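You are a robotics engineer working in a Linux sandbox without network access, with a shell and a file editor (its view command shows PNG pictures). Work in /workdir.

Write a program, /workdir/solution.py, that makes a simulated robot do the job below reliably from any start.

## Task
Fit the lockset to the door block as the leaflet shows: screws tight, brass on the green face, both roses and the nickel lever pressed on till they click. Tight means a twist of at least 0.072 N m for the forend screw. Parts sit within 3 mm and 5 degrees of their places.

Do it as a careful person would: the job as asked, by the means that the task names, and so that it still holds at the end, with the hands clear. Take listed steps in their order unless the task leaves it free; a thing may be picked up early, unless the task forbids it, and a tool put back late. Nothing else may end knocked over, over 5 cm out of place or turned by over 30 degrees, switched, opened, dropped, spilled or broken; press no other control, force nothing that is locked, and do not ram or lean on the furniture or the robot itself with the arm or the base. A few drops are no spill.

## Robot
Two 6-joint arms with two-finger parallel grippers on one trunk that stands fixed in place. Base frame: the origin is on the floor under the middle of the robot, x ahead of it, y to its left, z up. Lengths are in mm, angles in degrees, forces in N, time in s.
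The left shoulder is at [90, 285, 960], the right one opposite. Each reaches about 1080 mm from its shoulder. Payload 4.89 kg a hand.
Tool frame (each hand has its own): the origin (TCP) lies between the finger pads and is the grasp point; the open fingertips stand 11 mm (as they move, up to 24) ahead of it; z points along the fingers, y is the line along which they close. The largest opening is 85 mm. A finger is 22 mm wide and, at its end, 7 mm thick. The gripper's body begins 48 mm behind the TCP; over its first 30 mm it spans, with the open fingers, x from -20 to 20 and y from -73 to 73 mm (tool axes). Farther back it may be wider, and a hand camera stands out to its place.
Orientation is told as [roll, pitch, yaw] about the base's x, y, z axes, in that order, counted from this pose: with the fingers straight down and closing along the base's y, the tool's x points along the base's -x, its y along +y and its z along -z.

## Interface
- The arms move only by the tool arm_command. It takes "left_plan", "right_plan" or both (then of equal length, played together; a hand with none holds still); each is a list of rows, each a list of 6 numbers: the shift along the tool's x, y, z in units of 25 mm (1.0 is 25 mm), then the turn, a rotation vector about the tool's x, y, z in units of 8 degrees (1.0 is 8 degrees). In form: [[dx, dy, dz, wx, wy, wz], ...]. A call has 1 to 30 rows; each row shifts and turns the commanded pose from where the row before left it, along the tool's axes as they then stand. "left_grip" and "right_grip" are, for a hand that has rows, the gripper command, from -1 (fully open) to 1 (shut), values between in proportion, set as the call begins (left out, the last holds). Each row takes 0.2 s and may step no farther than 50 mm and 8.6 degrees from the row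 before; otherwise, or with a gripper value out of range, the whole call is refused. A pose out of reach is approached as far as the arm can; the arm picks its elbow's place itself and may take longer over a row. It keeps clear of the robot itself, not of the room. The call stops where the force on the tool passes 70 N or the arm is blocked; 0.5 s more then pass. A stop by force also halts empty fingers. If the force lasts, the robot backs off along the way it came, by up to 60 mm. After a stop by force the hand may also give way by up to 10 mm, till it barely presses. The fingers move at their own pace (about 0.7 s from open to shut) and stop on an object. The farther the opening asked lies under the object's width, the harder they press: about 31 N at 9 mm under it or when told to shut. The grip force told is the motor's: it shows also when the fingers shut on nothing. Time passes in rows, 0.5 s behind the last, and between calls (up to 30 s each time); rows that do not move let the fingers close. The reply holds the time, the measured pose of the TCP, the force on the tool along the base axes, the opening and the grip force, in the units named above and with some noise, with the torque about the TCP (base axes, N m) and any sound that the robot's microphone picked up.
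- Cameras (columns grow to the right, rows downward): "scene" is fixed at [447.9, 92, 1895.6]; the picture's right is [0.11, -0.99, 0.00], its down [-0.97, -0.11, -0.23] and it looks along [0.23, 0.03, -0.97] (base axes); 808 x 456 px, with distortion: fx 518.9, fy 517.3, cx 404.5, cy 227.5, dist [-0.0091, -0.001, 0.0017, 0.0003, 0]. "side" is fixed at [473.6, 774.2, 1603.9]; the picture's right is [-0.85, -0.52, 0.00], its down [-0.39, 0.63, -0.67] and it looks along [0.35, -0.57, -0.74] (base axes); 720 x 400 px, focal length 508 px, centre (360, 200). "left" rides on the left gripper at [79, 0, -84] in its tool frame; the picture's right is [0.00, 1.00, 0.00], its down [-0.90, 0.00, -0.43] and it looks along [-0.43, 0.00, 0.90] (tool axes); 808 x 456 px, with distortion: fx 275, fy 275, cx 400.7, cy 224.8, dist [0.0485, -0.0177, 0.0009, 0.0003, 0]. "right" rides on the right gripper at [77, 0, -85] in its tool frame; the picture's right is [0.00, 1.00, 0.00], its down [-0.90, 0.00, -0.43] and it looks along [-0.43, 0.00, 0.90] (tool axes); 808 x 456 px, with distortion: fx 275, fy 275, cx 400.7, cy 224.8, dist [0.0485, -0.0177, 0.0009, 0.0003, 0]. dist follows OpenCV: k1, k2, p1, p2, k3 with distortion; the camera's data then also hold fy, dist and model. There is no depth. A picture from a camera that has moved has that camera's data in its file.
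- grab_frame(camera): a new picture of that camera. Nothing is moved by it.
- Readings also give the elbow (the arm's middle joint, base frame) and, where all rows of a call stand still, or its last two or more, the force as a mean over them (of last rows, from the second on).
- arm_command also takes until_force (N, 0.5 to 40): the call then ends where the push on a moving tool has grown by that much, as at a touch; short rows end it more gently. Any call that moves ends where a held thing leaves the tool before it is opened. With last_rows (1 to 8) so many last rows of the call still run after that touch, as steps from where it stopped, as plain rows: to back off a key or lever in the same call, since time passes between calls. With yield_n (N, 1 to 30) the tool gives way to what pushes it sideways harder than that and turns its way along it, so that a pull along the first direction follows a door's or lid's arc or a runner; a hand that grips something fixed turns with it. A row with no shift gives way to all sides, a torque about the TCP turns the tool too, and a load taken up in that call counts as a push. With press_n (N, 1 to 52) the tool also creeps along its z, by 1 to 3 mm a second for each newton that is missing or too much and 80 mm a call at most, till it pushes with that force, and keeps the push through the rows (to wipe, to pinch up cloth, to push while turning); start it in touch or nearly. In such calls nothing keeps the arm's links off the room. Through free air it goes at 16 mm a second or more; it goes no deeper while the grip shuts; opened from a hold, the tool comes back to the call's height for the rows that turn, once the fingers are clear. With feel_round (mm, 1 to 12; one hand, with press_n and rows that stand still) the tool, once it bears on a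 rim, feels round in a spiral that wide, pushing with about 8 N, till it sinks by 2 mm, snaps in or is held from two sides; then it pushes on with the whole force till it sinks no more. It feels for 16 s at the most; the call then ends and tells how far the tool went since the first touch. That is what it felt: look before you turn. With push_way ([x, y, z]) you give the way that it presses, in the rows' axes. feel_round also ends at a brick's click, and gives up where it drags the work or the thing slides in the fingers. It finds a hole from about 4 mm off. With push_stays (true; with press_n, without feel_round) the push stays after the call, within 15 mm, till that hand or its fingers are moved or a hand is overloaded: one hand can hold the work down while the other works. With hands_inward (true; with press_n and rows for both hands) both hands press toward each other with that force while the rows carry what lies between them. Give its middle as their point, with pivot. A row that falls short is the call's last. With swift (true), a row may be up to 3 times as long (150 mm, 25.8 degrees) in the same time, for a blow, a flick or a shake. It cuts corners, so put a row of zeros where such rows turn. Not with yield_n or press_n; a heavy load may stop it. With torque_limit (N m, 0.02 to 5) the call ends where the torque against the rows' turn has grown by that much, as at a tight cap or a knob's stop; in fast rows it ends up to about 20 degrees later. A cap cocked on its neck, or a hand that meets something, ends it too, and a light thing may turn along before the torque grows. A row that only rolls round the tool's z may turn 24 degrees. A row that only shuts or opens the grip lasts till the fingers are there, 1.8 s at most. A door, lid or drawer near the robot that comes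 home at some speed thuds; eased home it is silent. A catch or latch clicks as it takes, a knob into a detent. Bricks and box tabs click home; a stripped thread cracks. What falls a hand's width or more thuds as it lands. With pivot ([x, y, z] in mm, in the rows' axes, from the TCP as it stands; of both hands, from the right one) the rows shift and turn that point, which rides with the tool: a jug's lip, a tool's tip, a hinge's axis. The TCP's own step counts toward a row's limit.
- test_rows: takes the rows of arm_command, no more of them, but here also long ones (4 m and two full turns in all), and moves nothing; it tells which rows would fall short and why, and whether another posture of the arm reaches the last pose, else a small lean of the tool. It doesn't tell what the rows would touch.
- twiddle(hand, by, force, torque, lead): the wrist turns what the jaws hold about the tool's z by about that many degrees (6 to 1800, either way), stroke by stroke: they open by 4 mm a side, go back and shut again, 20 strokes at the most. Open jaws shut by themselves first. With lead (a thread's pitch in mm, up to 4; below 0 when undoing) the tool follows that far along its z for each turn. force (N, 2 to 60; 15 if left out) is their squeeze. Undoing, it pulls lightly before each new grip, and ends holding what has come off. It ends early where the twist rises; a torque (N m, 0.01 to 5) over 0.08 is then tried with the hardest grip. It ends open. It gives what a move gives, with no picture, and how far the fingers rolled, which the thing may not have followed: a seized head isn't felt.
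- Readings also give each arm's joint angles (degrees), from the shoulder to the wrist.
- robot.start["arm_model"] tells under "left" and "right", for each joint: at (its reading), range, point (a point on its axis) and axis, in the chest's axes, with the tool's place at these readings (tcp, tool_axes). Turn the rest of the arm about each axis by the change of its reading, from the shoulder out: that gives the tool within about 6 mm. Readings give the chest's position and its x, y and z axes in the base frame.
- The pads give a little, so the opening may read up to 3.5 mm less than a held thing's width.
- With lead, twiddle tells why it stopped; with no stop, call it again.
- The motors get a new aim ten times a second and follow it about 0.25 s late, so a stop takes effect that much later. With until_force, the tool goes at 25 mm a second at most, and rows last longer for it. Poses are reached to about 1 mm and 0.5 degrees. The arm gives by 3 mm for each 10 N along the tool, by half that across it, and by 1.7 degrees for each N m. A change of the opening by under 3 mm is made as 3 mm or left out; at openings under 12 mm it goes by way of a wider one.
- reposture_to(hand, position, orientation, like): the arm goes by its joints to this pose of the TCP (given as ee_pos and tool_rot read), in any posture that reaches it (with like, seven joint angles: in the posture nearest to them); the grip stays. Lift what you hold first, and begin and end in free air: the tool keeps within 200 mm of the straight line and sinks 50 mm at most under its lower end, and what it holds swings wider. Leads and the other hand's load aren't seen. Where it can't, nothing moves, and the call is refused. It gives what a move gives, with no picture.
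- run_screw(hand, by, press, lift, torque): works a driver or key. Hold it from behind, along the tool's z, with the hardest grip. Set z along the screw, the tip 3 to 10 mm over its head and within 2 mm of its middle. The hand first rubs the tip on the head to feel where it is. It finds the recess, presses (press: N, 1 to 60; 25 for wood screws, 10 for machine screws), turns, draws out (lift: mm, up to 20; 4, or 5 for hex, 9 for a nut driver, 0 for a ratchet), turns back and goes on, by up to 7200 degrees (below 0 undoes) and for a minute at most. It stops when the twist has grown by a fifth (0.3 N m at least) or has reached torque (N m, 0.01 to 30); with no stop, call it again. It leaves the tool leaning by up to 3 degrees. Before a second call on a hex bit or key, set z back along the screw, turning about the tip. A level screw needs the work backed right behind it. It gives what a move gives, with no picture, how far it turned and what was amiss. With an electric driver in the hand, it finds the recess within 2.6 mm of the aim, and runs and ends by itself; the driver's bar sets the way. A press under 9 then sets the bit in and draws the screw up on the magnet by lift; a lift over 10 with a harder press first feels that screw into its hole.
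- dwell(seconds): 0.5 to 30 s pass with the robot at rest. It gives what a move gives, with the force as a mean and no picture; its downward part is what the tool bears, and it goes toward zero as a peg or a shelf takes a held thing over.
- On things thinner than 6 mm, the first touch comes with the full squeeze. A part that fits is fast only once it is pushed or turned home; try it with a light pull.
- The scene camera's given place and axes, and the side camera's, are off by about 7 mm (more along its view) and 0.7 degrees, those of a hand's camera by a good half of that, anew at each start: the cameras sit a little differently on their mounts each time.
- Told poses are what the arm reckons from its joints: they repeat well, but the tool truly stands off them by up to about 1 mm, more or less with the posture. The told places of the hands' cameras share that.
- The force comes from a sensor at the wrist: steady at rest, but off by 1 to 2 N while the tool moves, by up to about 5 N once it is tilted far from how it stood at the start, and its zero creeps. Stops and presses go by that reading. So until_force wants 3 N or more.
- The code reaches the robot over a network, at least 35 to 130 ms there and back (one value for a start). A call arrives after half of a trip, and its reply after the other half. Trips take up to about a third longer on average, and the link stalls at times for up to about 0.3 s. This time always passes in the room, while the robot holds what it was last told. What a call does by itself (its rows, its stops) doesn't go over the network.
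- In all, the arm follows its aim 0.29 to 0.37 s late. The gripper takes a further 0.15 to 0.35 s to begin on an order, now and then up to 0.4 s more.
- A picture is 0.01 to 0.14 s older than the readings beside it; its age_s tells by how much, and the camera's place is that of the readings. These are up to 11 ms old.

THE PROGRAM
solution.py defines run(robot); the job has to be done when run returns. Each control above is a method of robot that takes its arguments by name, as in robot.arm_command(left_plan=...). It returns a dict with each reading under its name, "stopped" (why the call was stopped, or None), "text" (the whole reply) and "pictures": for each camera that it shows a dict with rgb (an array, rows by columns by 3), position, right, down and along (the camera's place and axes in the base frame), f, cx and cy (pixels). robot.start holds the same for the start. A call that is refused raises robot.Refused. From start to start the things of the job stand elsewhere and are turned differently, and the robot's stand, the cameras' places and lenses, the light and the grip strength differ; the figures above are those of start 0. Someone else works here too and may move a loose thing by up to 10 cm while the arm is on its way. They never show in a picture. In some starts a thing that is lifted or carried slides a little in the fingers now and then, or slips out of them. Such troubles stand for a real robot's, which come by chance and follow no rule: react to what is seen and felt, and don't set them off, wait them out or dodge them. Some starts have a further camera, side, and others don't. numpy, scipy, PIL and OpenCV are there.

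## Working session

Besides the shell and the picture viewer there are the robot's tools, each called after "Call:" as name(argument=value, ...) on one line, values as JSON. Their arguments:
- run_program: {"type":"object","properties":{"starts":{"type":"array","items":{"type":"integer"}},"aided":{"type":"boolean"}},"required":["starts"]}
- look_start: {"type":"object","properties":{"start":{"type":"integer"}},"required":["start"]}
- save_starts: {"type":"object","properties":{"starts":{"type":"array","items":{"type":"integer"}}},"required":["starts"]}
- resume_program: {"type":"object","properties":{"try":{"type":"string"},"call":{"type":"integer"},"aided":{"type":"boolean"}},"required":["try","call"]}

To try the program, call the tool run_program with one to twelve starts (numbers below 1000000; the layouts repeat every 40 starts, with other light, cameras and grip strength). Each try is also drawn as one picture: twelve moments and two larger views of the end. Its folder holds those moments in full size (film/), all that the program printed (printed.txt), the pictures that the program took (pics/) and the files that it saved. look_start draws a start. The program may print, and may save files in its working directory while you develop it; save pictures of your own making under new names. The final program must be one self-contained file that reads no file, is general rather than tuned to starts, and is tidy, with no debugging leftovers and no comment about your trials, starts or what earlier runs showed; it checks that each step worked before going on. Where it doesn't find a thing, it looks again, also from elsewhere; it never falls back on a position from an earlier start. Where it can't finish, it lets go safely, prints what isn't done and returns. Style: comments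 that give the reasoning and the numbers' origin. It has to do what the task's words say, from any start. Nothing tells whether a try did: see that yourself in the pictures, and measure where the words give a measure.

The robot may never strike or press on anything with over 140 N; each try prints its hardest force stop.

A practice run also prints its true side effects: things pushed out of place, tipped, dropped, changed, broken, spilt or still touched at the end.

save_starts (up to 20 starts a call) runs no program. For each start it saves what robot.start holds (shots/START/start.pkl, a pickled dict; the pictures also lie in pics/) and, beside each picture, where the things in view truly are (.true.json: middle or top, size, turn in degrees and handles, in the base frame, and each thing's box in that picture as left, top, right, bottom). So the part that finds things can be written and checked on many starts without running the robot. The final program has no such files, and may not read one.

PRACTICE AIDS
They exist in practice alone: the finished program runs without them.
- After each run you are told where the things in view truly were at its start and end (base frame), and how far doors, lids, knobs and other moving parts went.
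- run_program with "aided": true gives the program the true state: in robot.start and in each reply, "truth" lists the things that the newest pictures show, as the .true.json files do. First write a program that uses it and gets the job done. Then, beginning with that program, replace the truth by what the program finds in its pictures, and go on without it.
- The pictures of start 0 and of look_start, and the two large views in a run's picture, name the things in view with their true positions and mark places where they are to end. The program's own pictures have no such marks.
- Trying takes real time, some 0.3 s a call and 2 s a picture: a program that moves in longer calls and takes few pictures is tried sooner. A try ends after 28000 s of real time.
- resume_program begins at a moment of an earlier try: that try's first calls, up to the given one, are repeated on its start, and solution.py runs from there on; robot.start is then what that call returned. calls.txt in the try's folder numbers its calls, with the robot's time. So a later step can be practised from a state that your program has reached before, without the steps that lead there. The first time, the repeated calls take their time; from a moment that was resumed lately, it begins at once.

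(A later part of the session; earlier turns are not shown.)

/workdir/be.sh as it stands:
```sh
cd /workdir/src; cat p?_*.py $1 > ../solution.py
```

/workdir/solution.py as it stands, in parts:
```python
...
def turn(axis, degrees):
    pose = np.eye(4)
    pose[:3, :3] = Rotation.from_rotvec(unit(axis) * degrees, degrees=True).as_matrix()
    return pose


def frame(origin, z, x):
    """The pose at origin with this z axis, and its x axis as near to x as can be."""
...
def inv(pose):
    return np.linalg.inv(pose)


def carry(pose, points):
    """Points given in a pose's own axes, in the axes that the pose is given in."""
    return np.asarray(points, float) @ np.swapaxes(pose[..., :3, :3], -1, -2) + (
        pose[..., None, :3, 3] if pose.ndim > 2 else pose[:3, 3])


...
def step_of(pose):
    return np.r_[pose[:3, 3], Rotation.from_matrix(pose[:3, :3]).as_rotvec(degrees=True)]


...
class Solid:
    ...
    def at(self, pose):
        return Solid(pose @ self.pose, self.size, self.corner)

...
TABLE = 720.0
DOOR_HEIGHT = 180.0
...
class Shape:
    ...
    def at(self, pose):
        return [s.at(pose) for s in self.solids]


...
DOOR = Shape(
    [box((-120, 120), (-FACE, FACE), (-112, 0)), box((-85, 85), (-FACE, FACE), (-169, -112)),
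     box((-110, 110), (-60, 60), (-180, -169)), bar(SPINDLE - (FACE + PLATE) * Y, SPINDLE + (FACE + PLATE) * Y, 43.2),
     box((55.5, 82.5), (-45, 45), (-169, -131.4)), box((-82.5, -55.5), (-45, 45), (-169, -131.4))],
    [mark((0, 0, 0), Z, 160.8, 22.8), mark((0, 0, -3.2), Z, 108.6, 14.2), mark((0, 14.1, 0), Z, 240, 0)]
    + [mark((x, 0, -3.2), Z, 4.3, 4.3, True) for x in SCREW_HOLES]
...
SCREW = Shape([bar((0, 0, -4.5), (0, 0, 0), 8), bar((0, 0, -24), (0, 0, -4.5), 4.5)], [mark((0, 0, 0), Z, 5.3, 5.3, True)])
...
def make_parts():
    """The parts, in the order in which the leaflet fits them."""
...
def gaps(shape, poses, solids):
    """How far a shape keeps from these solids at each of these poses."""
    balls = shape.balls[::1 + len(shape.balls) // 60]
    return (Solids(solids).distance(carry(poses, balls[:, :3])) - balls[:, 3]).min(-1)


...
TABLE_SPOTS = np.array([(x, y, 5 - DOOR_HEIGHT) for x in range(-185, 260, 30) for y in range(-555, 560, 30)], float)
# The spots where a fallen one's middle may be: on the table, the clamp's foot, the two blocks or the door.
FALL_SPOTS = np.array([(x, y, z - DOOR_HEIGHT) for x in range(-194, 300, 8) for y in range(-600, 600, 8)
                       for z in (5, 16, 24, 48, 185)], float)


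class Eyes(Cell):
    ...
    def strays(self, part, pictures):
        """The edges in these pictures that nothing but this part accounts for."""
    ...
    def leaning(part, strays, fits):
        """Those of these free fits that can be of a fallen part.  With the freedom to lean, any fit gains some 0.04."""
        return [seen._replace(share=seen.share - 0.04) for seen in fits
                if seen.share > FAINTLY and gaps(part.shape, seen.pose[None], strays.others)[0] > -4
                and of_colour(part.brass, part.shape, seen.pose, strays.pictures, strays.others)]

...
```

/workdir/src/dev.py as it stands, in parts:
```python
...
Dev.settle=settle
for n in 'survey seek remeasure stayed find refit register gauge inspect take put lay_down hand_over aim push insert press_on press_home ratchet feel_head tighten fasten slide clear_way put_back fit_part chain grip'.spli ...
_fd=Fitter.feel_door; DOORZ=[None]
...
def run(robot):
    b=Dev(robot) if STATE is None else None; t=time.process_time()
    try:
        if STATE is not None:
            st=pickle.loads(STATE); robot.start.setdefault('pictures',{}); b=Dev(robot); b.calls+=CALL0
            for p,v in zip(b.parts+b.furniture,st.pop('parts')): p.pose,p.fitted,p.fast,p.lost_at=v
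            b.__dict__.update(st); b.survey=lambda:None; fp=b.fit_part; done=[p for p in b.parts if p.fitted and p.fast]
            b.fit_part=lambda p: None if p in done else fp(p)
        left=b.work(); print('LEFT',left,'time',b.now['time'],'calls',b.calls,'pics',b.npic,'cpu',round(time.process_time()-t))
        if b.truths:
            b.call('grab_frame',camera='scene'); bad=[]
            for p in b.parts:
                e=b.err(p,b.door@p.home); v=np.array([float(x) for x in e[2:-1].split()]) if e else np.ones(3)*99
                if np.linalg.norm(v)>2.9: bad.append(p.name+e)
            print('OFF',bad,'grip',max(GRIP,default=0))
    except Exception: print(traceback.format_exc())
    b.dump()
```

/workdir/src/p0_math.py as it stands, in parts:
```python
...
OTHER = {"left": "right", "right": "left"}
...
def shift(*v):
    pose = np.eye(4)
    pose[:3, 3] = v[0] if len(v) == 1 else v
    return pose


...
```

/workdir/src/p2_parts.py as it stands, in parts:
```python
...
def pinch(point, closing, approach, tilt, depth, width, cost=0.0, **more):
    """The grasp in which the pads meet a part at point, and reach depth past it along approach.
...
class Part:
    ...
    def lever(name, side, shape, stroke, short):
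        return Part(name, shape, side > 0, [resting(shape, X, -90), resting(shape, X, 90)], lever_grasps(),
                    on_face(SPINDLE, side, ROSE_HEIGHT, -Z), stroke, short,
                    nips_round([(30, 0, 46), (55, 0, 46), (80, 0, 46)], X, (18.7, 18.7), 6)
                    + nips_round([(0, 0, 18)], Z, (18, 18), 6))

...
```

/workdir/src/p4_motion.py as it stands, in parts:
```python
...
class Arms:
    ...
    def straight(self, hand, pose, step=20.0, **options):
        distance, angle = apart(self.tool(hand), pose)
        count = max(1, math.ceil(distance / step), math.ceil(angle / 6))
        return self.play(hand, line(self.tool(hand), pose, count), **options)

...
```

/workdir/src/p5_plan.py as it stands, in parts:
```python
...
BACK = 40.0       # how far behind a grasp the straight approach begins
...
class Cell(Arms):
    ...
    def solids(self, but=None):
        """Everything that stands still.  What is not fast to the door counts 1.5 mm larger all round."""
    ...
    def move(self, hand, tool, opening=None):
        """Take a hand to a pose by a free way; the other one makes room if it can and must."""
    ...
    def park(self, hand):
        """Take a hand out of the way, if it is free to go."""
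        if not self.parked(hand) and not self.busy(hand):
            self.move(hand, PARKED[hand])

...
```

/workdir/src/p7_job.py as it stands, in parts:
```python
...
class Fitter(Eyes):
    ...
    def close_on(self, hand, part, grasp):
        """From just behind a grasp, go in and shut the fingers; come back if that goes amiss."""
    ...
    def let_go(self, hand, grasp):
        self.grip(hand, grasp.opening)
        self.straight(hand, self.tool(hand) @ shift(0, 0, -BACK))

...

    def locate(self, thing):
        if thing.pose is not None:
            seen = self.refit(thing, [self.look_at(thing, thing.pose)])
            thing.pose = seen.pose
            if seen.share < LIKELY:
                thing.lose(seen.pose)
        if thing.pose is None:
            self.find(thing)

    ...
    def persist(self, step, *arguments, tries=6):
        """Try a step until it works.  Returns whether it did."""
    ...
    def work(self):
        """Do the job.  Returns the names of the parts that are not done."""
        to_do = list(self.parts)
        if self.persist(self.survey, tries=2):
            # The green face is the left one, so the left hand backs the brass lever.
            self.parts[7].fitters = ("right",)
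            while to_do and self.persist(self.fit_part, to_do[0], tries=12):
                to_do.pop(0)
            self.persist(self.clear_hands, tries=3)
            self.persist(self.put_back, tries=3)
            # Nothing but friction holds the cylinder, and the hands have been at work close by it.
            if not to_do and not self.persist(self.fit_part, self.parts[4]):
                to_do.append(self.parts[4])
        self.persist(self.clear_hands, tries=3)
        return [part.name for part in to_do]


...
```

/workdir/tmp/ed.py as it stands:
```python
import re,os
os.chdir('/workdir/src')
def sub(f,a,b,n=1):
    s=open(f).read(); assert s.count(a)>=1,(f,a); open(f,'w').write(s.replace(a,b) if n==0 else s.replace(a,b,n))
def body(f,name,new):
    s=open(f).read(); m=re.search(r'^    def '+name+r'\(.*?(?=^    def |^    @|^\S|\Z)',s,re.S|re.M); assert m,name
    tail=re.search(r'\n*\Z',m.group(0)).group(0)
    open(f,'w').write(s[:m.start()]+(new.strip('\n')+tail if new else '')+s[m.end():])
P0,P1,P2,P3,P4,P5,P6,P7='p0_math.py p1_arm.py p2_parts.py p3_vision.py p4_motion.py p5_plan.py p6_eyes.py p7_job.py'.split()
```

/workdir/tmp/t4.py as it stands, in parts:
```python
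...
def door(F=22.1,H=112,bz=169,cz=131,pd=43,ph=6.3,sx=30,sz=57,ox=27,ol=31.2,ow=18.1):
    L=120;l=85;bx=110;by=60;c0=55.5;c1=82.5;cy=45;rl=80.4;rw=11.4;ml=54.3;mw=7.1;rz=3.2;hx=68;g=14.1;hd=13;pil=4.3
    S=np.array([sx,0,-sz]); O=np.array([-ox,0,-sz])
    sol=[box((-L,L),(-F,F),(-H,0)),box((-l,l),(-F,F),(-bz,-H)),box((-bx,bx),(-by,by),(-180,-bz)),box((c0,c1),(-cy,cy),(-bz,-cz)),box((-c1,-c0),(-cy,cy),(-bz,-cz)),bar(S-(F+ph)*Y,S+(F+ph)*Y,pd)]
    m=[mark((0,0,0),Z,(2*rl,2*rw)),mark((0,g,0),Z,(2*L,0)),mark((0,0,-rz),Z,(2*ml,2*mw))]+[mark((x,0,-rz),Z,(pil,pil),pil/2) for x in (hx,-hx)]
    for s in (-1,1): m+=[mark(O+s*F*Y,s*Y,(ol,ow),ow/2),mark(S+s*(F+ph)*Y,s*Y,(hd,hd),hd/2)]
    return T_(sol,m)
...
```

```bash
cd /workdir/tmp; cat > e13.py <<'E'
from ed import *
sub(P7,'''    def locate(self, thing):''','''    def square(self, lever):
        """A lever has some 3 degrees of play on the spindle.  A pinch low on its handle leaves it hanging straight."""
        grasps = [pinch((75, 0, 46), side * Y, -Z, tilt, 8, 18.7, spare=20, lift=0)
                  for side in (-1, 1) for tilt in range(-60, 61, 15)]
        picks = self.picks(lever, grasps, lever.pose, self.solids(but=lever))
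        if picks:
            hand, grasp = max(picks, key=lambda pick: picks[pick][0])
            self.park(OTHER[hand])
            self.move(hand, lever.pose @ grasp.pose @ shift(0, 0, -BACK), grasp.opening)
            self.close_on(hand, lever, grasp)
            self.let_go(hand, grasp)

    def locate(self, thing):''')
sub(P7,'''            self.persist(self.clear_hands, tries=3)
            self.persist(self.put_back, tries=3)
''','''            self.persist(self.clear_hands, tries=3)
            if not to_do:
                self.persist(self.square, self.parts[7], tries=2)
            self.persist(self.put_back, tries=3)
''')
sub('dev.py',"tighten fasten slide","tighten square fasten slide")
sub('dev.py',"if np.linalg.norm(v)>2.9:","if np.linalg.norm(v)>2.6:")
E
python e13.py; cd ..; sh be.sh dev.py; python -c "import solution"; W=200 ./lg 058_start35 69 135 | cut -c1-190
```

```text
 69 200 inspect c10 0.4 0.82 n310 E[-1.2 1.5 1.5] [[814.0, 148.0, 869.0]]
 69 200 > fit_part far screw
 69 200 chain -inf 
 69 200 chain 20.7 l
 69 200 chain 20.3 l
 69 200 chain -inf 
 69 200 chain -inf 
 69 200 > take far screw left G(w25 z[-0.99, 0.0, -0.11] f0) [862.6 -5.5 725.8]
 72 212 refit drilled block c11 [pic26l] Fit([730.9 21.8 720. ] 0.63 n24) E[108.9 -63.2 -0. ]
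 72 212 refit near screw c12 [pic26l] Fit([685.5 21.6 726.1] 0.00 n0) E[-0.4 0.9 1.7]
 72 212 refit far screw c13 [pic26l] Fit([861.4 -5.9 725.7] 0.77 n54) E[-1. 0.9 1.3]
 75 217 * l [863. 3.7 746.3] F [0.2, -0.8, 0.3] T 0.0 op 31.6 TOUCH
 79 224 ! take the left hand got no proper hold of the far screw
 79 224 ! fit_part the left hand got no proper hold of the far screw
 79 224 > fit_part far screw
 79 224 stayed far screw = False
 79 224 > find far screw
 86 241 refit tool block c14 [pic27l pic28l pic29l] Fit([743.3 -97.7 719.6] 0.72 n481) E[-0.8 -0.5 -0.5]
 86 241 refit slotted block c15 [pic27l pic28l pic29l] Fit([980.5 192.6 721.3] 0.97 n138) E[-0.5 1.6 1.3]
 86 241 refit drilled block c16 [pic27l pic28l pic29l] Fit([620.4 86.1 720.3] 0.98 n107) E[-1.6 1.1 0.3]
 86 241 refit near screw c17 [pic27l pic28l pic29l] Fit([684.8 21.3 726.1] 0.82 n97) E[-1.1 0.6 1.7]
 91 256 remeasure [850.6 2.6 725.8] [pic30l pic31l] Fit([850.2 2.4 728.7] 0.78 n72) tilt 78.0 E[-1.6 0.5 3.3]
 91 256 seek far screw 5 [850.2 2.4 728.7] E[-1.6 0.5 3.3]
 91 256 chain -inf 
 91 256 ! fit_part no hand can get at the far screw
 91 256 > fit_part far screw
 91 256 stayed far screw = False
 91 256 > find far screw
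 98 275 refit tool block c18 [pic32l pic33l pic34r] Fit([744.2 -97.1 720.3] 0.71 n713) E[-0. 0.3 0.2]
 98 275 refit slotted block c19 [pic32l pic33l pic34r] Fit([980.5 192.4 721.5] 0.92 n240) E[-0.5 1.3 1.5]
 98 275 refit near screw c20 [pic32l pic33l pic34r] Fit([684.8 21.4 726.1] 0.86 n33) E[-1.1 0.7 1.7]
 98 275 refit nickel lever c21 [pic32l pic33l pic34r] Fit([628.8 -58.1 731.4] 0.77 n82) E[-1.6 1.1 1.9]
 102 293 remeasure [851.1 2.7 725.7] [pic35r pic36r] Fit([850.9 2.7 727.1] 0.81 n88) tilt 78.2 E[-0.8 0.6 1.6]
 102 293 seek far screw 5 [850.9 2.7 727.1] E[-0.8 0.6 1.6]
 102 293 chain -inf 
 102 293 ! fit_part no hand can get at the far screw
 102 293 > fit_part far screw
 102 293 stayed far screw = False
 102 293 > find far screw
 108 311 refit tool block c22 [pic37r pic38r pic39r] Fit([744.5 -97.1 720.6] 0.70 n545) E[-0. -0. 0.6]
 108 311 refit slotted block c23 [pic37r pic38r pic39r] Fit([981. 192.3 721.1] 0.92 n256) E[0. 1.3 1.1]
 108 311 refit drilled block c24 [pic37r pic38r pic39r] Fit([621.5 86. 720.2] 0.96 n126) E[-0.4 0.9 0.2]
 108 311 refit near screw c25 [pic37r pic38r pic39r] Fit([685.8 20.7 725.7] 0.76 n49) E[-0.3 0.6 1.3]
 112 330 remeasure [851.6 2.8 725.9] [pic40r pic41r] Fit([851.4 2.3 726.5] 0.81 n85) tilt 78.4 E[-0.6 0.4 1.1]
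 112 330 seek far screw 5 [851.4 2.3 726.5] E[-0.6 0.4 1.1]
 112 330 chain -inf 
 112 330 ! fit_part no hand can get at the far screw
 112 330 > fit_part far screw
 112 330 stayed far screw = False
 112 330 > find far screw
 120 354 refit tool block c26 [pic42r pic43l pic44l] Fit([744.1 -97.2 720.3] 0.71 n536) E[-0.6 -0.2 0.4]
 120 354 refit slotted block c27 [pic42r pic43l pic44l] Fit([980.7 192.3 721.8] 0.98 n88) E[-0.3 1.3 1.8]
 120 354 refit drilled block c28 [pic42r pic43l pic44l] Fit([619.4 86.2 719.9] 0.99 n89) E[-2.5 1.2 -0.1]
 120 354 refit near screw c29 [pic42r pic43l pic44l] Fit([684.8 21.4 725.6] 0.83 n68) E[-1.1 0.8 1.2]
 120 354 refit nickel lever c30 [pic42r pic43l pic44l] Fit([631.1 -55.9 731.4] 0.63 n94) E[0.7 3.4 1.8]
 125 375 remeasure [850.7 2.7 725.4] [pic45l pic46l] Fit([849.6 2.5 727.4] 0.83 n86) tilt 78.5 E[-2.1 0.4 2. ]
 125 375 seek far screw 5 [849.6 2.5 727.4] E[-2.1 0.4 2. ]
 125 375 chain -inf 
 125 375 ! fit_part no hand can get at the far screw
 125 375 > fit_part far screw
 125 375 stayed far screw = False
 125 375 > find far screw
 132 397 refit tool block c31 [pic47l pic48l pic49r] Fit([743.5 -97.2 720.5] 0.77 n585) E[-0.5 0. 0.4]
 132 397 refit slotted block c32 [pic47l pic48l pic49r] Fit([980.7 192.3 721.4] 0.94 n121) E[-0.3 1.3 1.4]
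 132 397 refit drilled block c33 [pic47l pic48l pic49r] Fit([621.5 85.3 721.2] 0.79 n203) E[-0.5 0.3 1.2]
 132 397 refit near screw c34 [pic47l pic48l pic49r] Fit([685.2 20.9 726. ] 0.72 n77) E[-0.8 0.3 1.6]
```

```bash
cd /workdir; W=200 ./lg 058_start35 133 190 | grep -v refit | cut -c1-170; grep -E '^ +(7[2-9]) ' runs/058_start35/log.txt | grep -E 'grip|settle' | cut -c1-150; cat tmp/pk3.py; ls shots/35/pics
```

```text
 137 416 remeasure [851. 2.6 725.3] [pic50r pic51r] Fit([851.2 2.5 725.4] 0.81 n78) tilt 83.5 E[-0.5 0.7 1. ]
 137 416 seek far screw 5 [851.2 2.5 725.4] E[-0.5 0.7 1. ]
 137 416 chain -inf 
 137 416 > take far screw left G(w25 z[-0.99, 0.0, -0.11] f0) [851.2 2.5 725.4]
 145 440 chain -inf 
 145 440 > lay_down far screw
 145 440 chain 16.2 l
 145 440 chain 11.9 l
 145 440 chain 20.3 l
 145 440 chain 20.3 l
 145 440 chain 20.3 l
 145 440 chain 11.9 l
 145 440 chain 11.9 l
 145 440 chain 20.3 l
 145 440 chain 20.3 l
 145 440 chain 20.3 l
 145 440 chain 20.3 l
 145 440 chain 20.3 l
 147 451 > put far screw [603.2 -224.1 725.8]
 148 453 * l [594. -228.9 743.9] F [-0.5, 0.2, 0.9] T -0.01 op 9.2 TOUCH
 150 456 chain 20.3 l
 150 456 > take far screw left G(w9 z[-0.97, 0.0, -0.24] f1) [603.6 -223.8 725.8]
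 152 461 chain 20.3 l
 152 461 > take far screw left G(w9 z[-0.97, 0.0, -0.24] f1) [595.7 -215. 725. ]
 160 474 chain 20.3 l
 160 474 > insert far screw
 164 485 gauge c48 [pic55r pic56l] 0.77 n74 step [1.8 -0. -0.8 -0.7 -1.5 -0. ] rel [0.1 1.2 33.7 -0.7 -1.4 -0.4] E[-0.2 1.4 1.1]
 169 497 push far screw [859.8 100.2 904.1] 4 = 9.8
 171 500 > tighten far screw
 176 510 * l [860.4 101.2 932.3] F [-0.7, 0.4, 1.6] T -0.01 op 0.0 TOUCH
 176 510 feel_head left [860.4 100.9 928.6] = 3.7
  74    216   settle [ 0.3  0.1 -0.3  0.1  0.1 -0.1] None
  77    220   grip left 0 = 0.0
  78    222   grip left 31.1 = 30.8
from nw import *
run,k,i=sys.argv[1],int(sys.argv[2]),int(sys.argv[3])
d,st,b=rebuild(run,k); p=b.parts[i]
if p.pose is None: p.pose=pl.setup(k).parts[i].pose
print([(q.name,q.pose[:3,3].round(),round(np.degrees(np.arctan2(q.pose[1,0],q.pose[0,0])))) for q in b.furniture]); print({n:[(t['centre'],t.get('yaw')) for t in v] for n,v in d['truths'].items() if 'driver' in n or 'bar' in n or 'tool' in n})
S=b.solids(p); rows=[]
for h in HANDS:
  for gi,g in enumerate(p.grasps+p.nips):
    t=p.pose@g.pose; W=np.array([t@shift(0,0,-BACK),t@shift(0,0,-BACK/2),t,shift(0,0,g.lift)@t]); J=joints_for(h,W); lw=leeway(J).min()
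    if lw>-5:
        c,r=arm_balls(h,J,hand_balls(g.opening)); D=np.array([Solids([s]).distance(c)-r for s in S]); D[:,:,:7]=99; D[:,:,len(LINK_RADII):len(LINK_RADII)+18]*=10
        si,wi,bi=np.unravel_index(D.argmin(),D.shape)
        rows.append((min(lw,6+2*D.min()),h,gi,round(lw,1),round(D.min(),1),'way',wi,'ball',bi,'solid',si,S[si].size.round(),t[:3,2].round(2),round(g.width,1)))
for r in sorted(rows,key=lambda r:-r[0])[:14]: print(*r[1:])
000_left.json
000_left.png
000_left.true.json
000_right.json
000_right.png
000_right.true.json
000_scene.json
000_scene.png
000_scene.true.json
000_side.json
000_side.png
000_side.true.json
```

View /workdir/shots/35/pics/000_scene.png

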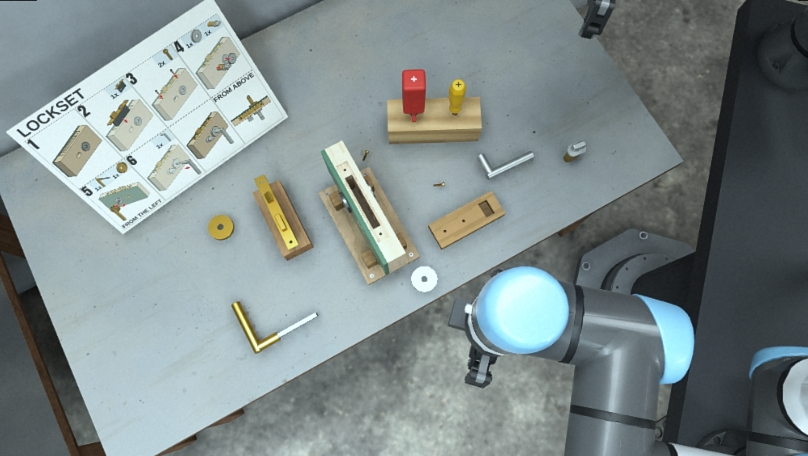

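```bash
cd /workdir; sed -n 150,476p src/p3_vision.py
```

```text
            pull = np.c_[across, -(across * local[:, :2]).sum(1) / local[:, 2]] * picture.lens[0, 0] / local[:, 2:]
            pull = pull @ picture.pose[:3, :3].T @ axes[:3, :3]
            slopes.append(np.c_[pull, np.cross(carry(inv(axes), points), pull) * math.pi / 180] * spread)
        self.slopes = np.concatenate(slopes or [np.zeros((0, 6))])   # pixels across the line for each step
        steepness = np.concatenate(steepness or [np.zeros((0, len(offsets)))])
        before, peak, after = steepness[:, :-2], steepness[:, 1:-1], steepness[:, 2:]
        self.strength = np.where((peak > before) & (peak >= after), peak ** 2 / (peak ** 2 + FAINT ** 2), 0)
        self.at = offsets[1:-1] + np.clip((before - after) / 2 / np.minimum(before + after - 2 * peak, -1e-6), -1, 1)

    def nearness(self, step, blur):
        off = self.at - (self.slopes @ step)[:, None]
        return self.strength * np.exp(-0.5 * (off / blur) ** 2), off

    def best_step(self, so_far, scale):
        """The step that lays the most lines on edges: drawn by lot, ever nearer round the best ones."""
        rng, most = np.random.default_rng(0), self.at.shape[1] // 2
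        some = rng.permutation(len(self.at))[:500]
        steps = np.r_[np.zeros((1, 6)), rng.normal(0, scale, (1500, 6))]
        reach = np.median(np.linalg.norm(self.slopes, axis=1)) * scale
        for share in (0.3, 0.15, 0.07, 0.03):
            blur = max(reach * share * 0.7, 0.8)
            table = np.zeros((len(some), 2 * most + 3), np.float32)
            for k in range(-math.ceil(2 * blur), math.ceil(2 * blur) + 1):
                np.maximum(table, cv2.warpAffine(np.float32(self.strength[some]), np.float32([[1, 0, k + 1], [0, 1, 0]]),
                                                 table.shape[::-1]) * math.exp(-0.5 * (k / blur) ** 2), out=table)
            columns = np.clip(np.rint(steps @ self.slopes[some].T).astype(int) + most + 1, 0, 2 * most + 2)
            worth = (table[np.arange(len(some)), columns].mean(1) * min(len(self.at), 150) / 2
                     - 0.5 * ((so_far + steps) ** 2).sum(1))
            best = steps[np.argsort(-worth)[:20]]
            steps = np.r_[best, np.repeat(best, 30, 0) + rng.normal(0, scale * share, (600, 6))]
        return best[0]

    def settle(self, so_far, step):
        """Least squares from a good step on.  Returns the step, and how firmly the edges hold it."""
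        for blur in (1.5, 1.2, 1.0, 0.8, 0.8, 0.8):
            weights, off = self.nearness(step, blur)
            weights /= weights.sum(1, keepdims=True) + 0.25
            firmness = self.slopes.T * weights.sum(1) @ self.slopes
            step = step + np.linalg.solve(firmness + np.eye(6), self.slopes.T @ (weights * off).sum(1) - so_far - step)
        return step, firmness


Fit = collections.namedtuple("Fit", "pose share count doubt")


def fit(shape, pose, pictures, spread, others=(), axes=None):
    """Lay a shape's lines on the pictures' edges.

    spread tells how far it may be from pose: along and about the given axes, or else its own.
    The result tells the share of its lines' points that lie on an edge, their count, and
    the covariance that is left.
    """
    axes = pose if axes is None else axes
    spread, total, start = np.array(spread, float), np.zeros(6), inv(axes) @ pose
    for scale, most in ((1.0, 30), (0.3, 10), (0, 5)):
        edges = Edges(shape, pose, pictures, list(others), axes @ shift(total[:3] * spread[:3]), spread, most)
        if len(edges.at) < 8:
            return Fit(pose, 0.0, 0, np.diag(spread ** 2))
        step, firmness = edges.settle(total, edges.best_step(total, scale) if scale else np.zeros(6))
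        total += step
        pose = axes @ pose_of(total * spread) @ start
    return Fit(pose, edges.nearness(step, 1.0)[0].max(1).mean(), len(edges.at),
               np.linalg.inv(firmness + np.eye(6)) * np.outer(spread, spread))


def sharpness(height, squared_distance):
    """What a view of a level surface is worth: a near and steep one the most."""
    return (height ** 2 / squared_distance) ** 1.5 * np.minimum(400 ** 2 / squared_distance, 2)


class Overhead:
    """Pictures redrawn as seen from straight above, and blended, for a patch of the table."""

    def __init__(self, pictures, corner, size, others, cell=2.0):
        """The patch begins at the pose corner and spans size along that pose's x and y."""
        self.views = [(picture, picture.uncovered(list(others))) for picture in pictures]
        self.corner, self.cell, self.cells = corner, cell, tuple(int(length / cell) for length in size)

    def blend(self, height, measure):
        """The mean of measure(colours) over the pictures, for the plane this high above the table."""
        plane = self.corner @ shift(0, 0, height)
        total, weights = 0, 0.01
        for picture, uncovered in self.views:
            local = inv(picture.pose) @ plane
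            warp = picture.lens @ local[:3, [0, 1, 3]] * [self.cell, self.cell, 1]
            colours, free = (cv2.warpPerspective(layer, warp, self.cells, flags=cv2.INTER_LINEAR | cv2.WARP_INVERSE_MAP)
                             for layer in (picture.lab, uncovered))
            x, y = np.meshgrid(*[np.arange(count, dtype=np.float32) for count in self.cells], sparse=True)
            eye = np.float32(inv(local)[:3, 3])
            squared = (x * self.cell - eye[0]) ** 2 + (y * self.cell - eye[1]) ** 2 + eye[2] ** 2
            ahead = warp[2, 0] * x + warp[2, 1] * y + warp[2, 2] > 0
            weight = (free > 0.99) * ahead * sharpness(eye[2], squared) * (1 - 0.9 * picture.glare)
            total, weights = total + measure(colours) * weight[..., None], weights + weight
        return np.float32(total / weights[..., None])

    @staticmethod
    def grain(colours):
        """How plainly each pixel lies on an edge, as a vector at twice the edge's angle."""
        colours = cv2.GaussianBlur(colours, (0, 0), 0.7)
        x, y = (cv2.Sobel(colours, -1, *order, scale=1 / 8) for order in ((1, 0), (0, 1)))
        xx, yy, xy = (cv2.transform(a * b, np.ones((1, 3))) for a, b in ((x, x), (y, y), (x, y)))
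        return np.dstack([yy - xx, -2 * xy]) / (xx + yy + (1.5 * FAINT) ** 2)[..., None]

    def peaks(self, worth, count):
        """Rows and columns of the highest separate peaks."""
        rows, columns = np.nonzero((worth == maximum_filter(worth, round(24 / self.cell))) & (worth > 0))
        best = np.argsort(-worth[rows, columns])[:count]
        return zip(rows[best], columns[best])

    def search(self, shape, rest, count, yaws=(0, 360)):
        """The likeliest poses of a shape that lies on the table as in rest, but anywhere and turned anyhow."""
        middle = carry(rest, shape.middle) * (X + Y)
        rest = shift(-middle) @ rest
        points, ways = visible(shape, rest, 1e5 * Z, 4.0)
        keep = np.random.default_rng(0).permutation(np.flatnonzero(np.abs(ways[:, 2]) < 0.7))
        layers = np.rint(points[keep, 2] / 16)
        keep = keep[[(layers == layer).mean() > 0.12 for layer in layers]][:64]
        points, angles = points[keep], np.arctan2(ways[keep, 1], ways[keep, 0])
        layers, radius = np.rint(points[:, 2] / 16), np.linalg.norm(points[:, :2], axis=1).max()
        stride = 1 + round(radius / 120)   # a large thing may be sought in larger steps
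        cell, answers = self.cell * stride, {}
        rim = math.ceil(radius / cell) + 1
        for layer in set(layers):
            grain = self.blend(points[layers == layer, 2].mean(), self.grain)
            answers[layer] = [np.pad(cv2.dilate(np.maximum(grain @ np.float32([math.cos(a), math.sin(a)]), 0),
                                                np.ones((2 * stride + 1,) * 2))[::stride, ::stride], rim)
                              for a in np.arange(8) * math.pi / 4]
        height, width = grain[::stride, ::stride].shape[:2]
        best, best_yaw = np.zeros((2, height, width), np.float32)
        turns = len(shape.twins) if abs(rest[2, 2]) > 0.9 else 1
        for yaw in np.arange(*yaws, min(100 * cell / radius, 15) * turns) / turns:
            offsets = np.rint(carry(turn(Z, yaw), points)[:, :2] / cell).astype(int) + rim
            bins = np.rint((angles + math.radians(yaw)) * 8 / math.pi).astype(int) % 8
            worth = np.zeros_like(best)
            for layer, k, (column, row) in zip(layers, bins, offsets):
                worth += answers[layer][k][row:row + height, column:column + width]
            best_yaw[worth > best] = yaw
            np.maximum(best, worth, out=best)
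        return [self.corner @ shift(column * cell, row * cell, 0) @ turn(Z, best_yaw[row, column]) @ rest
                for row, column in self.peaks(best, count)]


def yellowness(shape, pose, pictures, others):
    """How much yellower than the table round it a thing is, where it shows most: glare hides brass."""
    points = carry(pose, shape.balls[:, :3])
    around = points.mean(0) + np.random.default_rng(0).uniform(-70, 70, (80, 3)) * (X + Y)
    values = [0.0]
    for picture in pictures:
        seen = picture.project(points)[1] & ~hidden(points, picture.pose[:3, 3], others + picture.robot_solids)
        if seen.mean() > 0.6:
            inside, outside = (picture.sample(picture.project(p)[0][None])[0, :, 2] for p in (points[seen], around))
            values.append(np.percentile(inside, 70) - np.percentile(outside, 35))
    return max(values)


def of_colour(brass, shape, pose, pictures, others):
    """Whether a thing is brass, or is not, as it should be.  Nickel comes to 7 at the most, brass to 18 at the least."""
    return brass is None or brass == (yellowness(shape, pose, best_views(shape, pose, pictures, others), others) > 12)


def best_views(shape, pose, pictures, others, count=4):
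    """The pictures that show a thing largest and least hidden."""
    points = carry(pose, shape.balls[::1 + len(shape.balls) // 40, :3])
    worth = [(p.project(points)[1] & ~hidden(points, p.pose[:3, 3], others + p.robot_solids)).mean() ** 2
             * (1 - 0.6 * p.glare) / np.linalg.norm(points.mean(0) - p.pose[:3, 3]) for p in pictures]
    return [pictures[k] for k in np.argsort(worth)[::-1][:count] if worth[k] > 0.3 * max(worth)]


def fit_lying(shape, pose, pictures, others, off=4.0):
    """Fit a thing that lies on the table, up to about off millimetres from pose."""
    yaw = 0.01 if len(shape.twins) > 2 and abs(pose[2, 2]) > 0.99 else min(70 * off / shape.radius, 15)
    return fit(shape, pose, best_views(shape, pose, pictures, others), (off, off, 0.7, 0.4, 0.4, yaw),
               others, shift(carry(pose, shape.middle)))


def fit_free(shape, pose, pictures, others):
    """Fit a thing that may lean anyhow, a few millimetres and degrees from pose."""
    return fit(shape, pose, pictures, [2.5] * 3 + [min(150 / shape.radius, 6)] * 3, others, shift(carry(pose, shape.middle)))


def calibrate(pictures, door):
    """The door's pose, and how each hand's camera really sits, from many views of the door.

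    A camera is off its told place by some 4 mm and half a degree, and the hand
    itself by up to 1 mm in each posture.
    """
    sights = []
    for picture in pictures:
        seen = fit(DOOR, door, [picture], (6, 6, 6, 0.8, 0.8, 1.2))
        if seen.share > 0.55 and seen.count > 250:
            weight = inv(np.linalg.cholesky(4 * seen.doubt + np.diag([0.4] * 3 + [0.06] * 3) ** 2))
            sights.append((picture, inv(picture.pose) @ seen.pose, weight))

    def unpack(x):
        return door @ shift(x[:3]) @ turn(Z, x[3]), dict(zip(HANDS, (pose_of(x[4:10]), pose_of(x[10:]))))

    def misfit(x):
        pose, mounts = unpack(x)
        return np.concatenate([weight @ step_of(inv(pose) @ picture.told @ mounts[picture.hand] @ seen)
                               for picture, seen, weight in sights]
                              + [x[4:] / (([5] * 3 + [0.5] * 3) * 2), [(pose[2, 3] - TABLE - DOOR_HEIGHT) / 0.5]])

    door, mounts = unpack(least_squares(misfit, np.zeros(16), loss="soft_l1", f_scale=1.5).x)
    for picture in pictures:
        picture.pose = picture.told @ mounts[picture.hand]
    return door, mounts


def candidates(shape, rests, pictures, others, patch, brass=None, yaws=(0, 360)):
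    """The places on a patch (a corner and a size) where a thing may lie, the likeliest first."""
    overhead = Overhead(pictures, *patch, others, 1.5 if shape is SCREW else 2.0)
    solid, found = Solids(others), []
    for rest in rests:
        poses = overhead.search(shape, rest, 6, yaws)
        if len(shape.twins) == 1 and yaws == (0, 360):
            # From above, one end may be taken for the other.
            middles = [carry(pose, shape.middle) for pose in poses[:3]]
            poses += [shift(middle) @ turn(Z, 180) @ shift(-middle) @ pose for middle, pose in zip(middles, poses)]
        for pose in poses:
            seen = fit_lying(shape, pose, pictures, others, 4.0)
            if shape.radius > 125 and seen.share > 0.25:   # it was sought in larger steps, and may have settled beside its place
                seen = max([seen] + [fit_lying(shape, seen.pose @ shift(*off, 0), pictures, others, 6.0) for off in 8 * CORNERS],
                           key=lambda seen: seen.share)
            points = carry(seen.pose, shape.balls[:, :3])
            in_the_open = solid.distance(points).min() > 0 and hidden(points, points[0] + 2000 * Z, others).mean() < 0.3
            if seen.share > 0.3 and in_the_open and of_colour(brass, shape, seen.pose, pictures, others):
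                found.append(seen)
    return sorted(found, key=lambda seen: -seen.share)


class Strays:
    """The edges in some pictures that nothing known accounts for: among them, a thing that has fallen is sought."""

    def __init__(self, pictures, plain, busy):
        """plain are the shapes and poses of things that it may lie on; busy are solids to be masked altogether."""
        self.pictures, self.maps, self.sums = pictures, [], []
        self.others = busy + [s for shape, pose in plain for s in shape.at(pose)]
        for picture in pictures:
            grain = Overhead.grain(picture.lab)
            angle, strength = np.arctan2(grain[..., 1], grain[..., 0]) / 2, np.linalg.norm(grain, axis=2)
            steep = 150 * FAINT * np.sqrt(strength / (1.001 - strength))
            edges = cv2.Canny(np.int16(-steep * np.sin(angle)), np.int16(steep * np.cos(angle)), 130, 220, L2gradient=True) > 0
            free = np.uint8(picture.uncovered(busy))
            for shape, pose in plain:
                for pixel in picture.project(picture.lines(shape, pose, busy)[0])[0]:
                    cv2.circle(free, np.int32(pixel.round()), 3, 0, -1)
            edges &= free > 0
            self.sums.append(cv2.integral(np.uint8(edges)))
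            self.maps.append(np.array([cv2.distanceTransform(np.uint8(
                ~edges | (np.cos(2 * angle - k * math.pi / 4) < 0.75)), cv2.DIST_L2, 3) for k in range(8)]))

    def heaps(self, spots, odds, radius, count):
        """Those of these spots, well apart, round which the pictures show the most stray edge, weighed by odds."""
        total, weights = 0, 0.1
        for picture, sums in zip(self.pictures, self.sums):
            pixels, seen = picture.project(spots)
            seen[seen] = ~hidden(spots[seen], picture.pose[:3, 3], self.others + picture.robot_solids)
            depth = np.maximum(carry(inv(picture.pose), spots)[:, 2], 20)
            reach = radius * picture.lens[0, 0] / depth
            (x0, y0), (x1, y1) = (np.clip(pixels + side * reach[:, None], 0, picture.size).astype(int).T for side in (-1, 1))
            weight = seen * np.minimum(300 / depth, 1) ** 2
            total = total + weight * np.sqrt((sums[y1, x1] - sums[y0, x1] - sums[y1, x0] + sums[y0, x0]) / reach)
            weights = weights + weight
        plenty, heaps = odds * total / weights, []
        for _ in range(count):
            heaps.append(spots[plenty.argmax()])
            plenty[np.linalg.norm(spots - heaps[-1], axis=1) < 1.4 * radius] = 0
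        return heaps

    def worth(self, shape, poses, pictures, blur):
        """How much of its lines a shape has within about blur millimetres of stray edges, at each of these poses."""
        ways, points, alongs, lengths = outlooks(shape)
        total = 0
        for picture in pictures:
            distances, local = self.maps[self.pictures.index(picture)], np.float32(inv(picture.pose) @ poses)
            middles, turns = carry(local, shape.middle[None])[:, 0], np.swapaxes(local[:, :3, :3], 1, 2)
            k = (np.float32((turns @ -middles[..., None])[..., 0]) @ ways.T).argmax(1)
            at, along = points[k] @ turns + local[:, None, :3, 3], alongs[k] @ turns
            depth = np.maximum(at[..., 2], 20)
            x, y = at[..., 0] / depth, at[..., 1] / depth
            bins = np.rint(np.arctan2(along[..., 1] - y * along[..., 2], along[..., 0] - x * along[..., 2]) * (8 / math.pi))
            f, centre = picture.lens[0, 0], picture.lens[:2, 2] + 0.5
            off = distances[bins.astype(int) % 8, np.clip(y * f + centre[1], 0, picture.size[1] - 1).astype(int),
                            np.clip(x * f + centre[0], 0, picture.size[0] - 1).astype(int)]
            total = total + np.maximum(1 - off / (1 + blur * f / depth), 0).mean(1) * lengths[k]
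        return total

    def search(self, shape, spot):
        """The best fit of a shape that lies turned anyhow, with its middle near a spot.

        Poses are drawn by lot, and the best ones are varied ever less.  Once, they are also
        turned about the axes of their solids, in case only one of these lies right.
        """
        rng, balls = np.random.default_rng(0), shape.balls[::1 + len(shape.balls) // 30]
        count, blur, centred = 25000, shape.radius / 6, shift(-shape.middle)
        pictures = best_views(shape, shift(spot) @ centred, self.pictures, self.others, 3)
        poses = poses_at(spot + rng.normal(0, shape.radius, (count, 3)) * (0.3, 0.3, 0.15),
                         Rotation.random(count, random_state=rng))[:, None] @ centred
        flips = np.array([s.pose @ turn(X, over) @ turn(Z, roll) @ inv(s.pose)
                          for s in shape.solids for over in (0, 180) for roll in range(0, 360, 15)])
        for keep in (300, 150, 40, 150, 60, 30, 15, 8):
            every = poses.reshape(-1, 4, 4)
            sunk = np.maximum(TABLE - (carry(every, balls[:, :3])[..., 2] - balls[:, 3]).min(1), 0)
            worth = (self.worth(shape, every, pictures, blur) * np.exp(-(sunk / blur) ** 2 / 8)).reshape(len(poses), -1)
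            best = np.argsort(-worth.max(1))[:keep]
            poses = poses[best, worth.argmax(1)[best], None]
            if keep == 40:
                poses = (poses @ flips).reshape(-1, 1, 4, 4)
            else:
                blur = max(0.75 * blur, 1.5)
                steps = rng.normal(0, 0.55 * blur, (40, 6)) * np.repeat([1, 1.5 / shape.radius], 3) * (np.arange(40) > 0)[:, None]
                poses = poses @ inv(centred) @ poses_at(steps[:, :3], Rotation.from_rotvec(steps[:, 3:])) @ centred
        return max((fit_free(shape, pose, pictures, self.others) for pose in poses[:6, 0]),
                   key=lambda seen: seen.share * min(seen.count, 60))


@functools.cache
def outlooks(shape):
    """For many ways to look at a shape: 40 points on the lines in sight, their directions, and a weight for their length."""
    ways = unit(np.random.default_rng(0).normal(size=(250, 3)))
    points, alongs, lengths = [], [], []
    for way in ways:
        at, along = visible(shape, np.eye(4), shape.middle + 350 * way, shape.radius / 25)
        length = np.cumsum(np.linalg.norm(np.cross(along, way), axis=1))
        some = np.searchsorted(length, (np.arange(40) + 0.5) / 40 * length[-1])
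        points.append(at[some]), alongs.append(along[some]), lengths.append(length[-1])
    return np.float32(ways), np.float32(points), np.float32(alongs), np.sqrt(np.divide(lengths, max(lengths)))
```

```bash
cd /workdir/tmp; cat > e14.py <<'E'
from ed import *
sub(P6,'''# The spots where a fallen one's middle may be: on the table, the clamp's foot, the two blocks or the door.
FALL_SPOTS = np.array([(x, y, z - DOOR_HEIGHT) for x in range(-194, 300, 8) for y in range(-600, 600, 8)
                       for z in (5, 16, 24, 48, 185)], float)
''','''# What a fallen one may lie on: the table, the clamp's foot, the two blocks or the door; and where its middle may be.
LEDGES = (0, 11, 18, 43.6, DOOR_HEIGHT)
FALL_SPOTS = np.array([(x, y, ledge + 5 - DOOR_HEIGHT) for x in range(-194, 300, 8) for y in range(-600, 600, 8)
                       for ledge in LEDGES], float)


def levelled(part, pose, others):
    """A free fit is off by some degrees.  If it is within 11 of a way to rest on something level, it is made to rest so."""
    if part.shape is SCREW:   # it looks alike however it is rolled, but its grasps come from above
        pose = frame(pose[:3, 3], pose[:3, 2], Z)
    middle = carry(pose, part.shape.middle)
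    for rest, twin, ledge in itertools.product(part.rests, part.shape.twins, LEDGES):
        up = pose[:3, :3] @ (rest @ twin)[2, :3]
        drop = middle[2] - TABLE - ledge - carry(rest, part.shape.middle)[2]
        if up[2] > 0.98 and abs(drop) < 3.5:
            tip = turn(np.cross(up, Z), math.degrees(math.acos(min(up[2], 1))))
            level = shift(middle - drop * Z) @ tip @ shift(-middle) @ pose
            raised, sunk = gaps(part.shape, np.array([shift(0, 0, 3), shift(0, 0, -3)]) @ level, others)
            if raised > 0 and (sunk < 0 or not ledge):
                return level
    return pose
''')
sub(P6,'''        return [seen._replace(share=seen.share - 0.04) for seen in fits
''','''        return [seen._replace(pose=levelled(part, seen.pose, strays.others), share=seen.share - 0.04) for seen in fits
''')
E
python e14.py; cd ..; sh be.sh dev.py; python - <<'E'
import solution as S, numpy as np
P=S.make_parts(); np.set_printoptions(precision=2,suppress=True)
D=S.DOOR.at(S.shift(800,0,900))
for p in (P[0],P[1],P[3],P[4],P[7]):
    for h,xy in ((0,(600,200)),(11,(800,45))):
        T=S.shift(*xy,720+h)@S.turn(S.Z,3)@p.rests[0]; m=S.carry(T,p.shape.middle)
        N=S.shift(m+(0,0,2))@S.turn((1,1,0),6)@S.shift(-m)@T
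        if p.shape is S.SCREW: N=N@S.turn(S.Z,130)
        print(p.name,h,S.step_of(S.inv(T)@S.levelled(p,N,D)))
E
```

```text
mortise lock 0 [ 0.  0.  0. -0. -0.  0.]
mortise lock 11 [ 0.05 -0.72  0.01  4.46  0.24 -4.01]
far forend screw 0 [ 0.   -0.11 -0.    0.67  0.    0.08]
far forend screw 11 [ 0.   -0.11 -0.    0.67  0.    0.08]
nickel rose 0 [ 0.  0. -0. -0. -0.  0.]
nickel rose 11 [-0.35  0.39  2.03  4.46  4.01  0.  ]
thumbturn cylinder 0 [ 0.  0. -0. -0. -0.  0.]
thumbturn cylinder 11 [-0.  0.  0. -0. -0.  0.]
nickel lever 0 [ 0.  0.  0. -0. -0. -0.]
nickel lever 11 [ 0.  0. -0. -0. -0. -0.]
```

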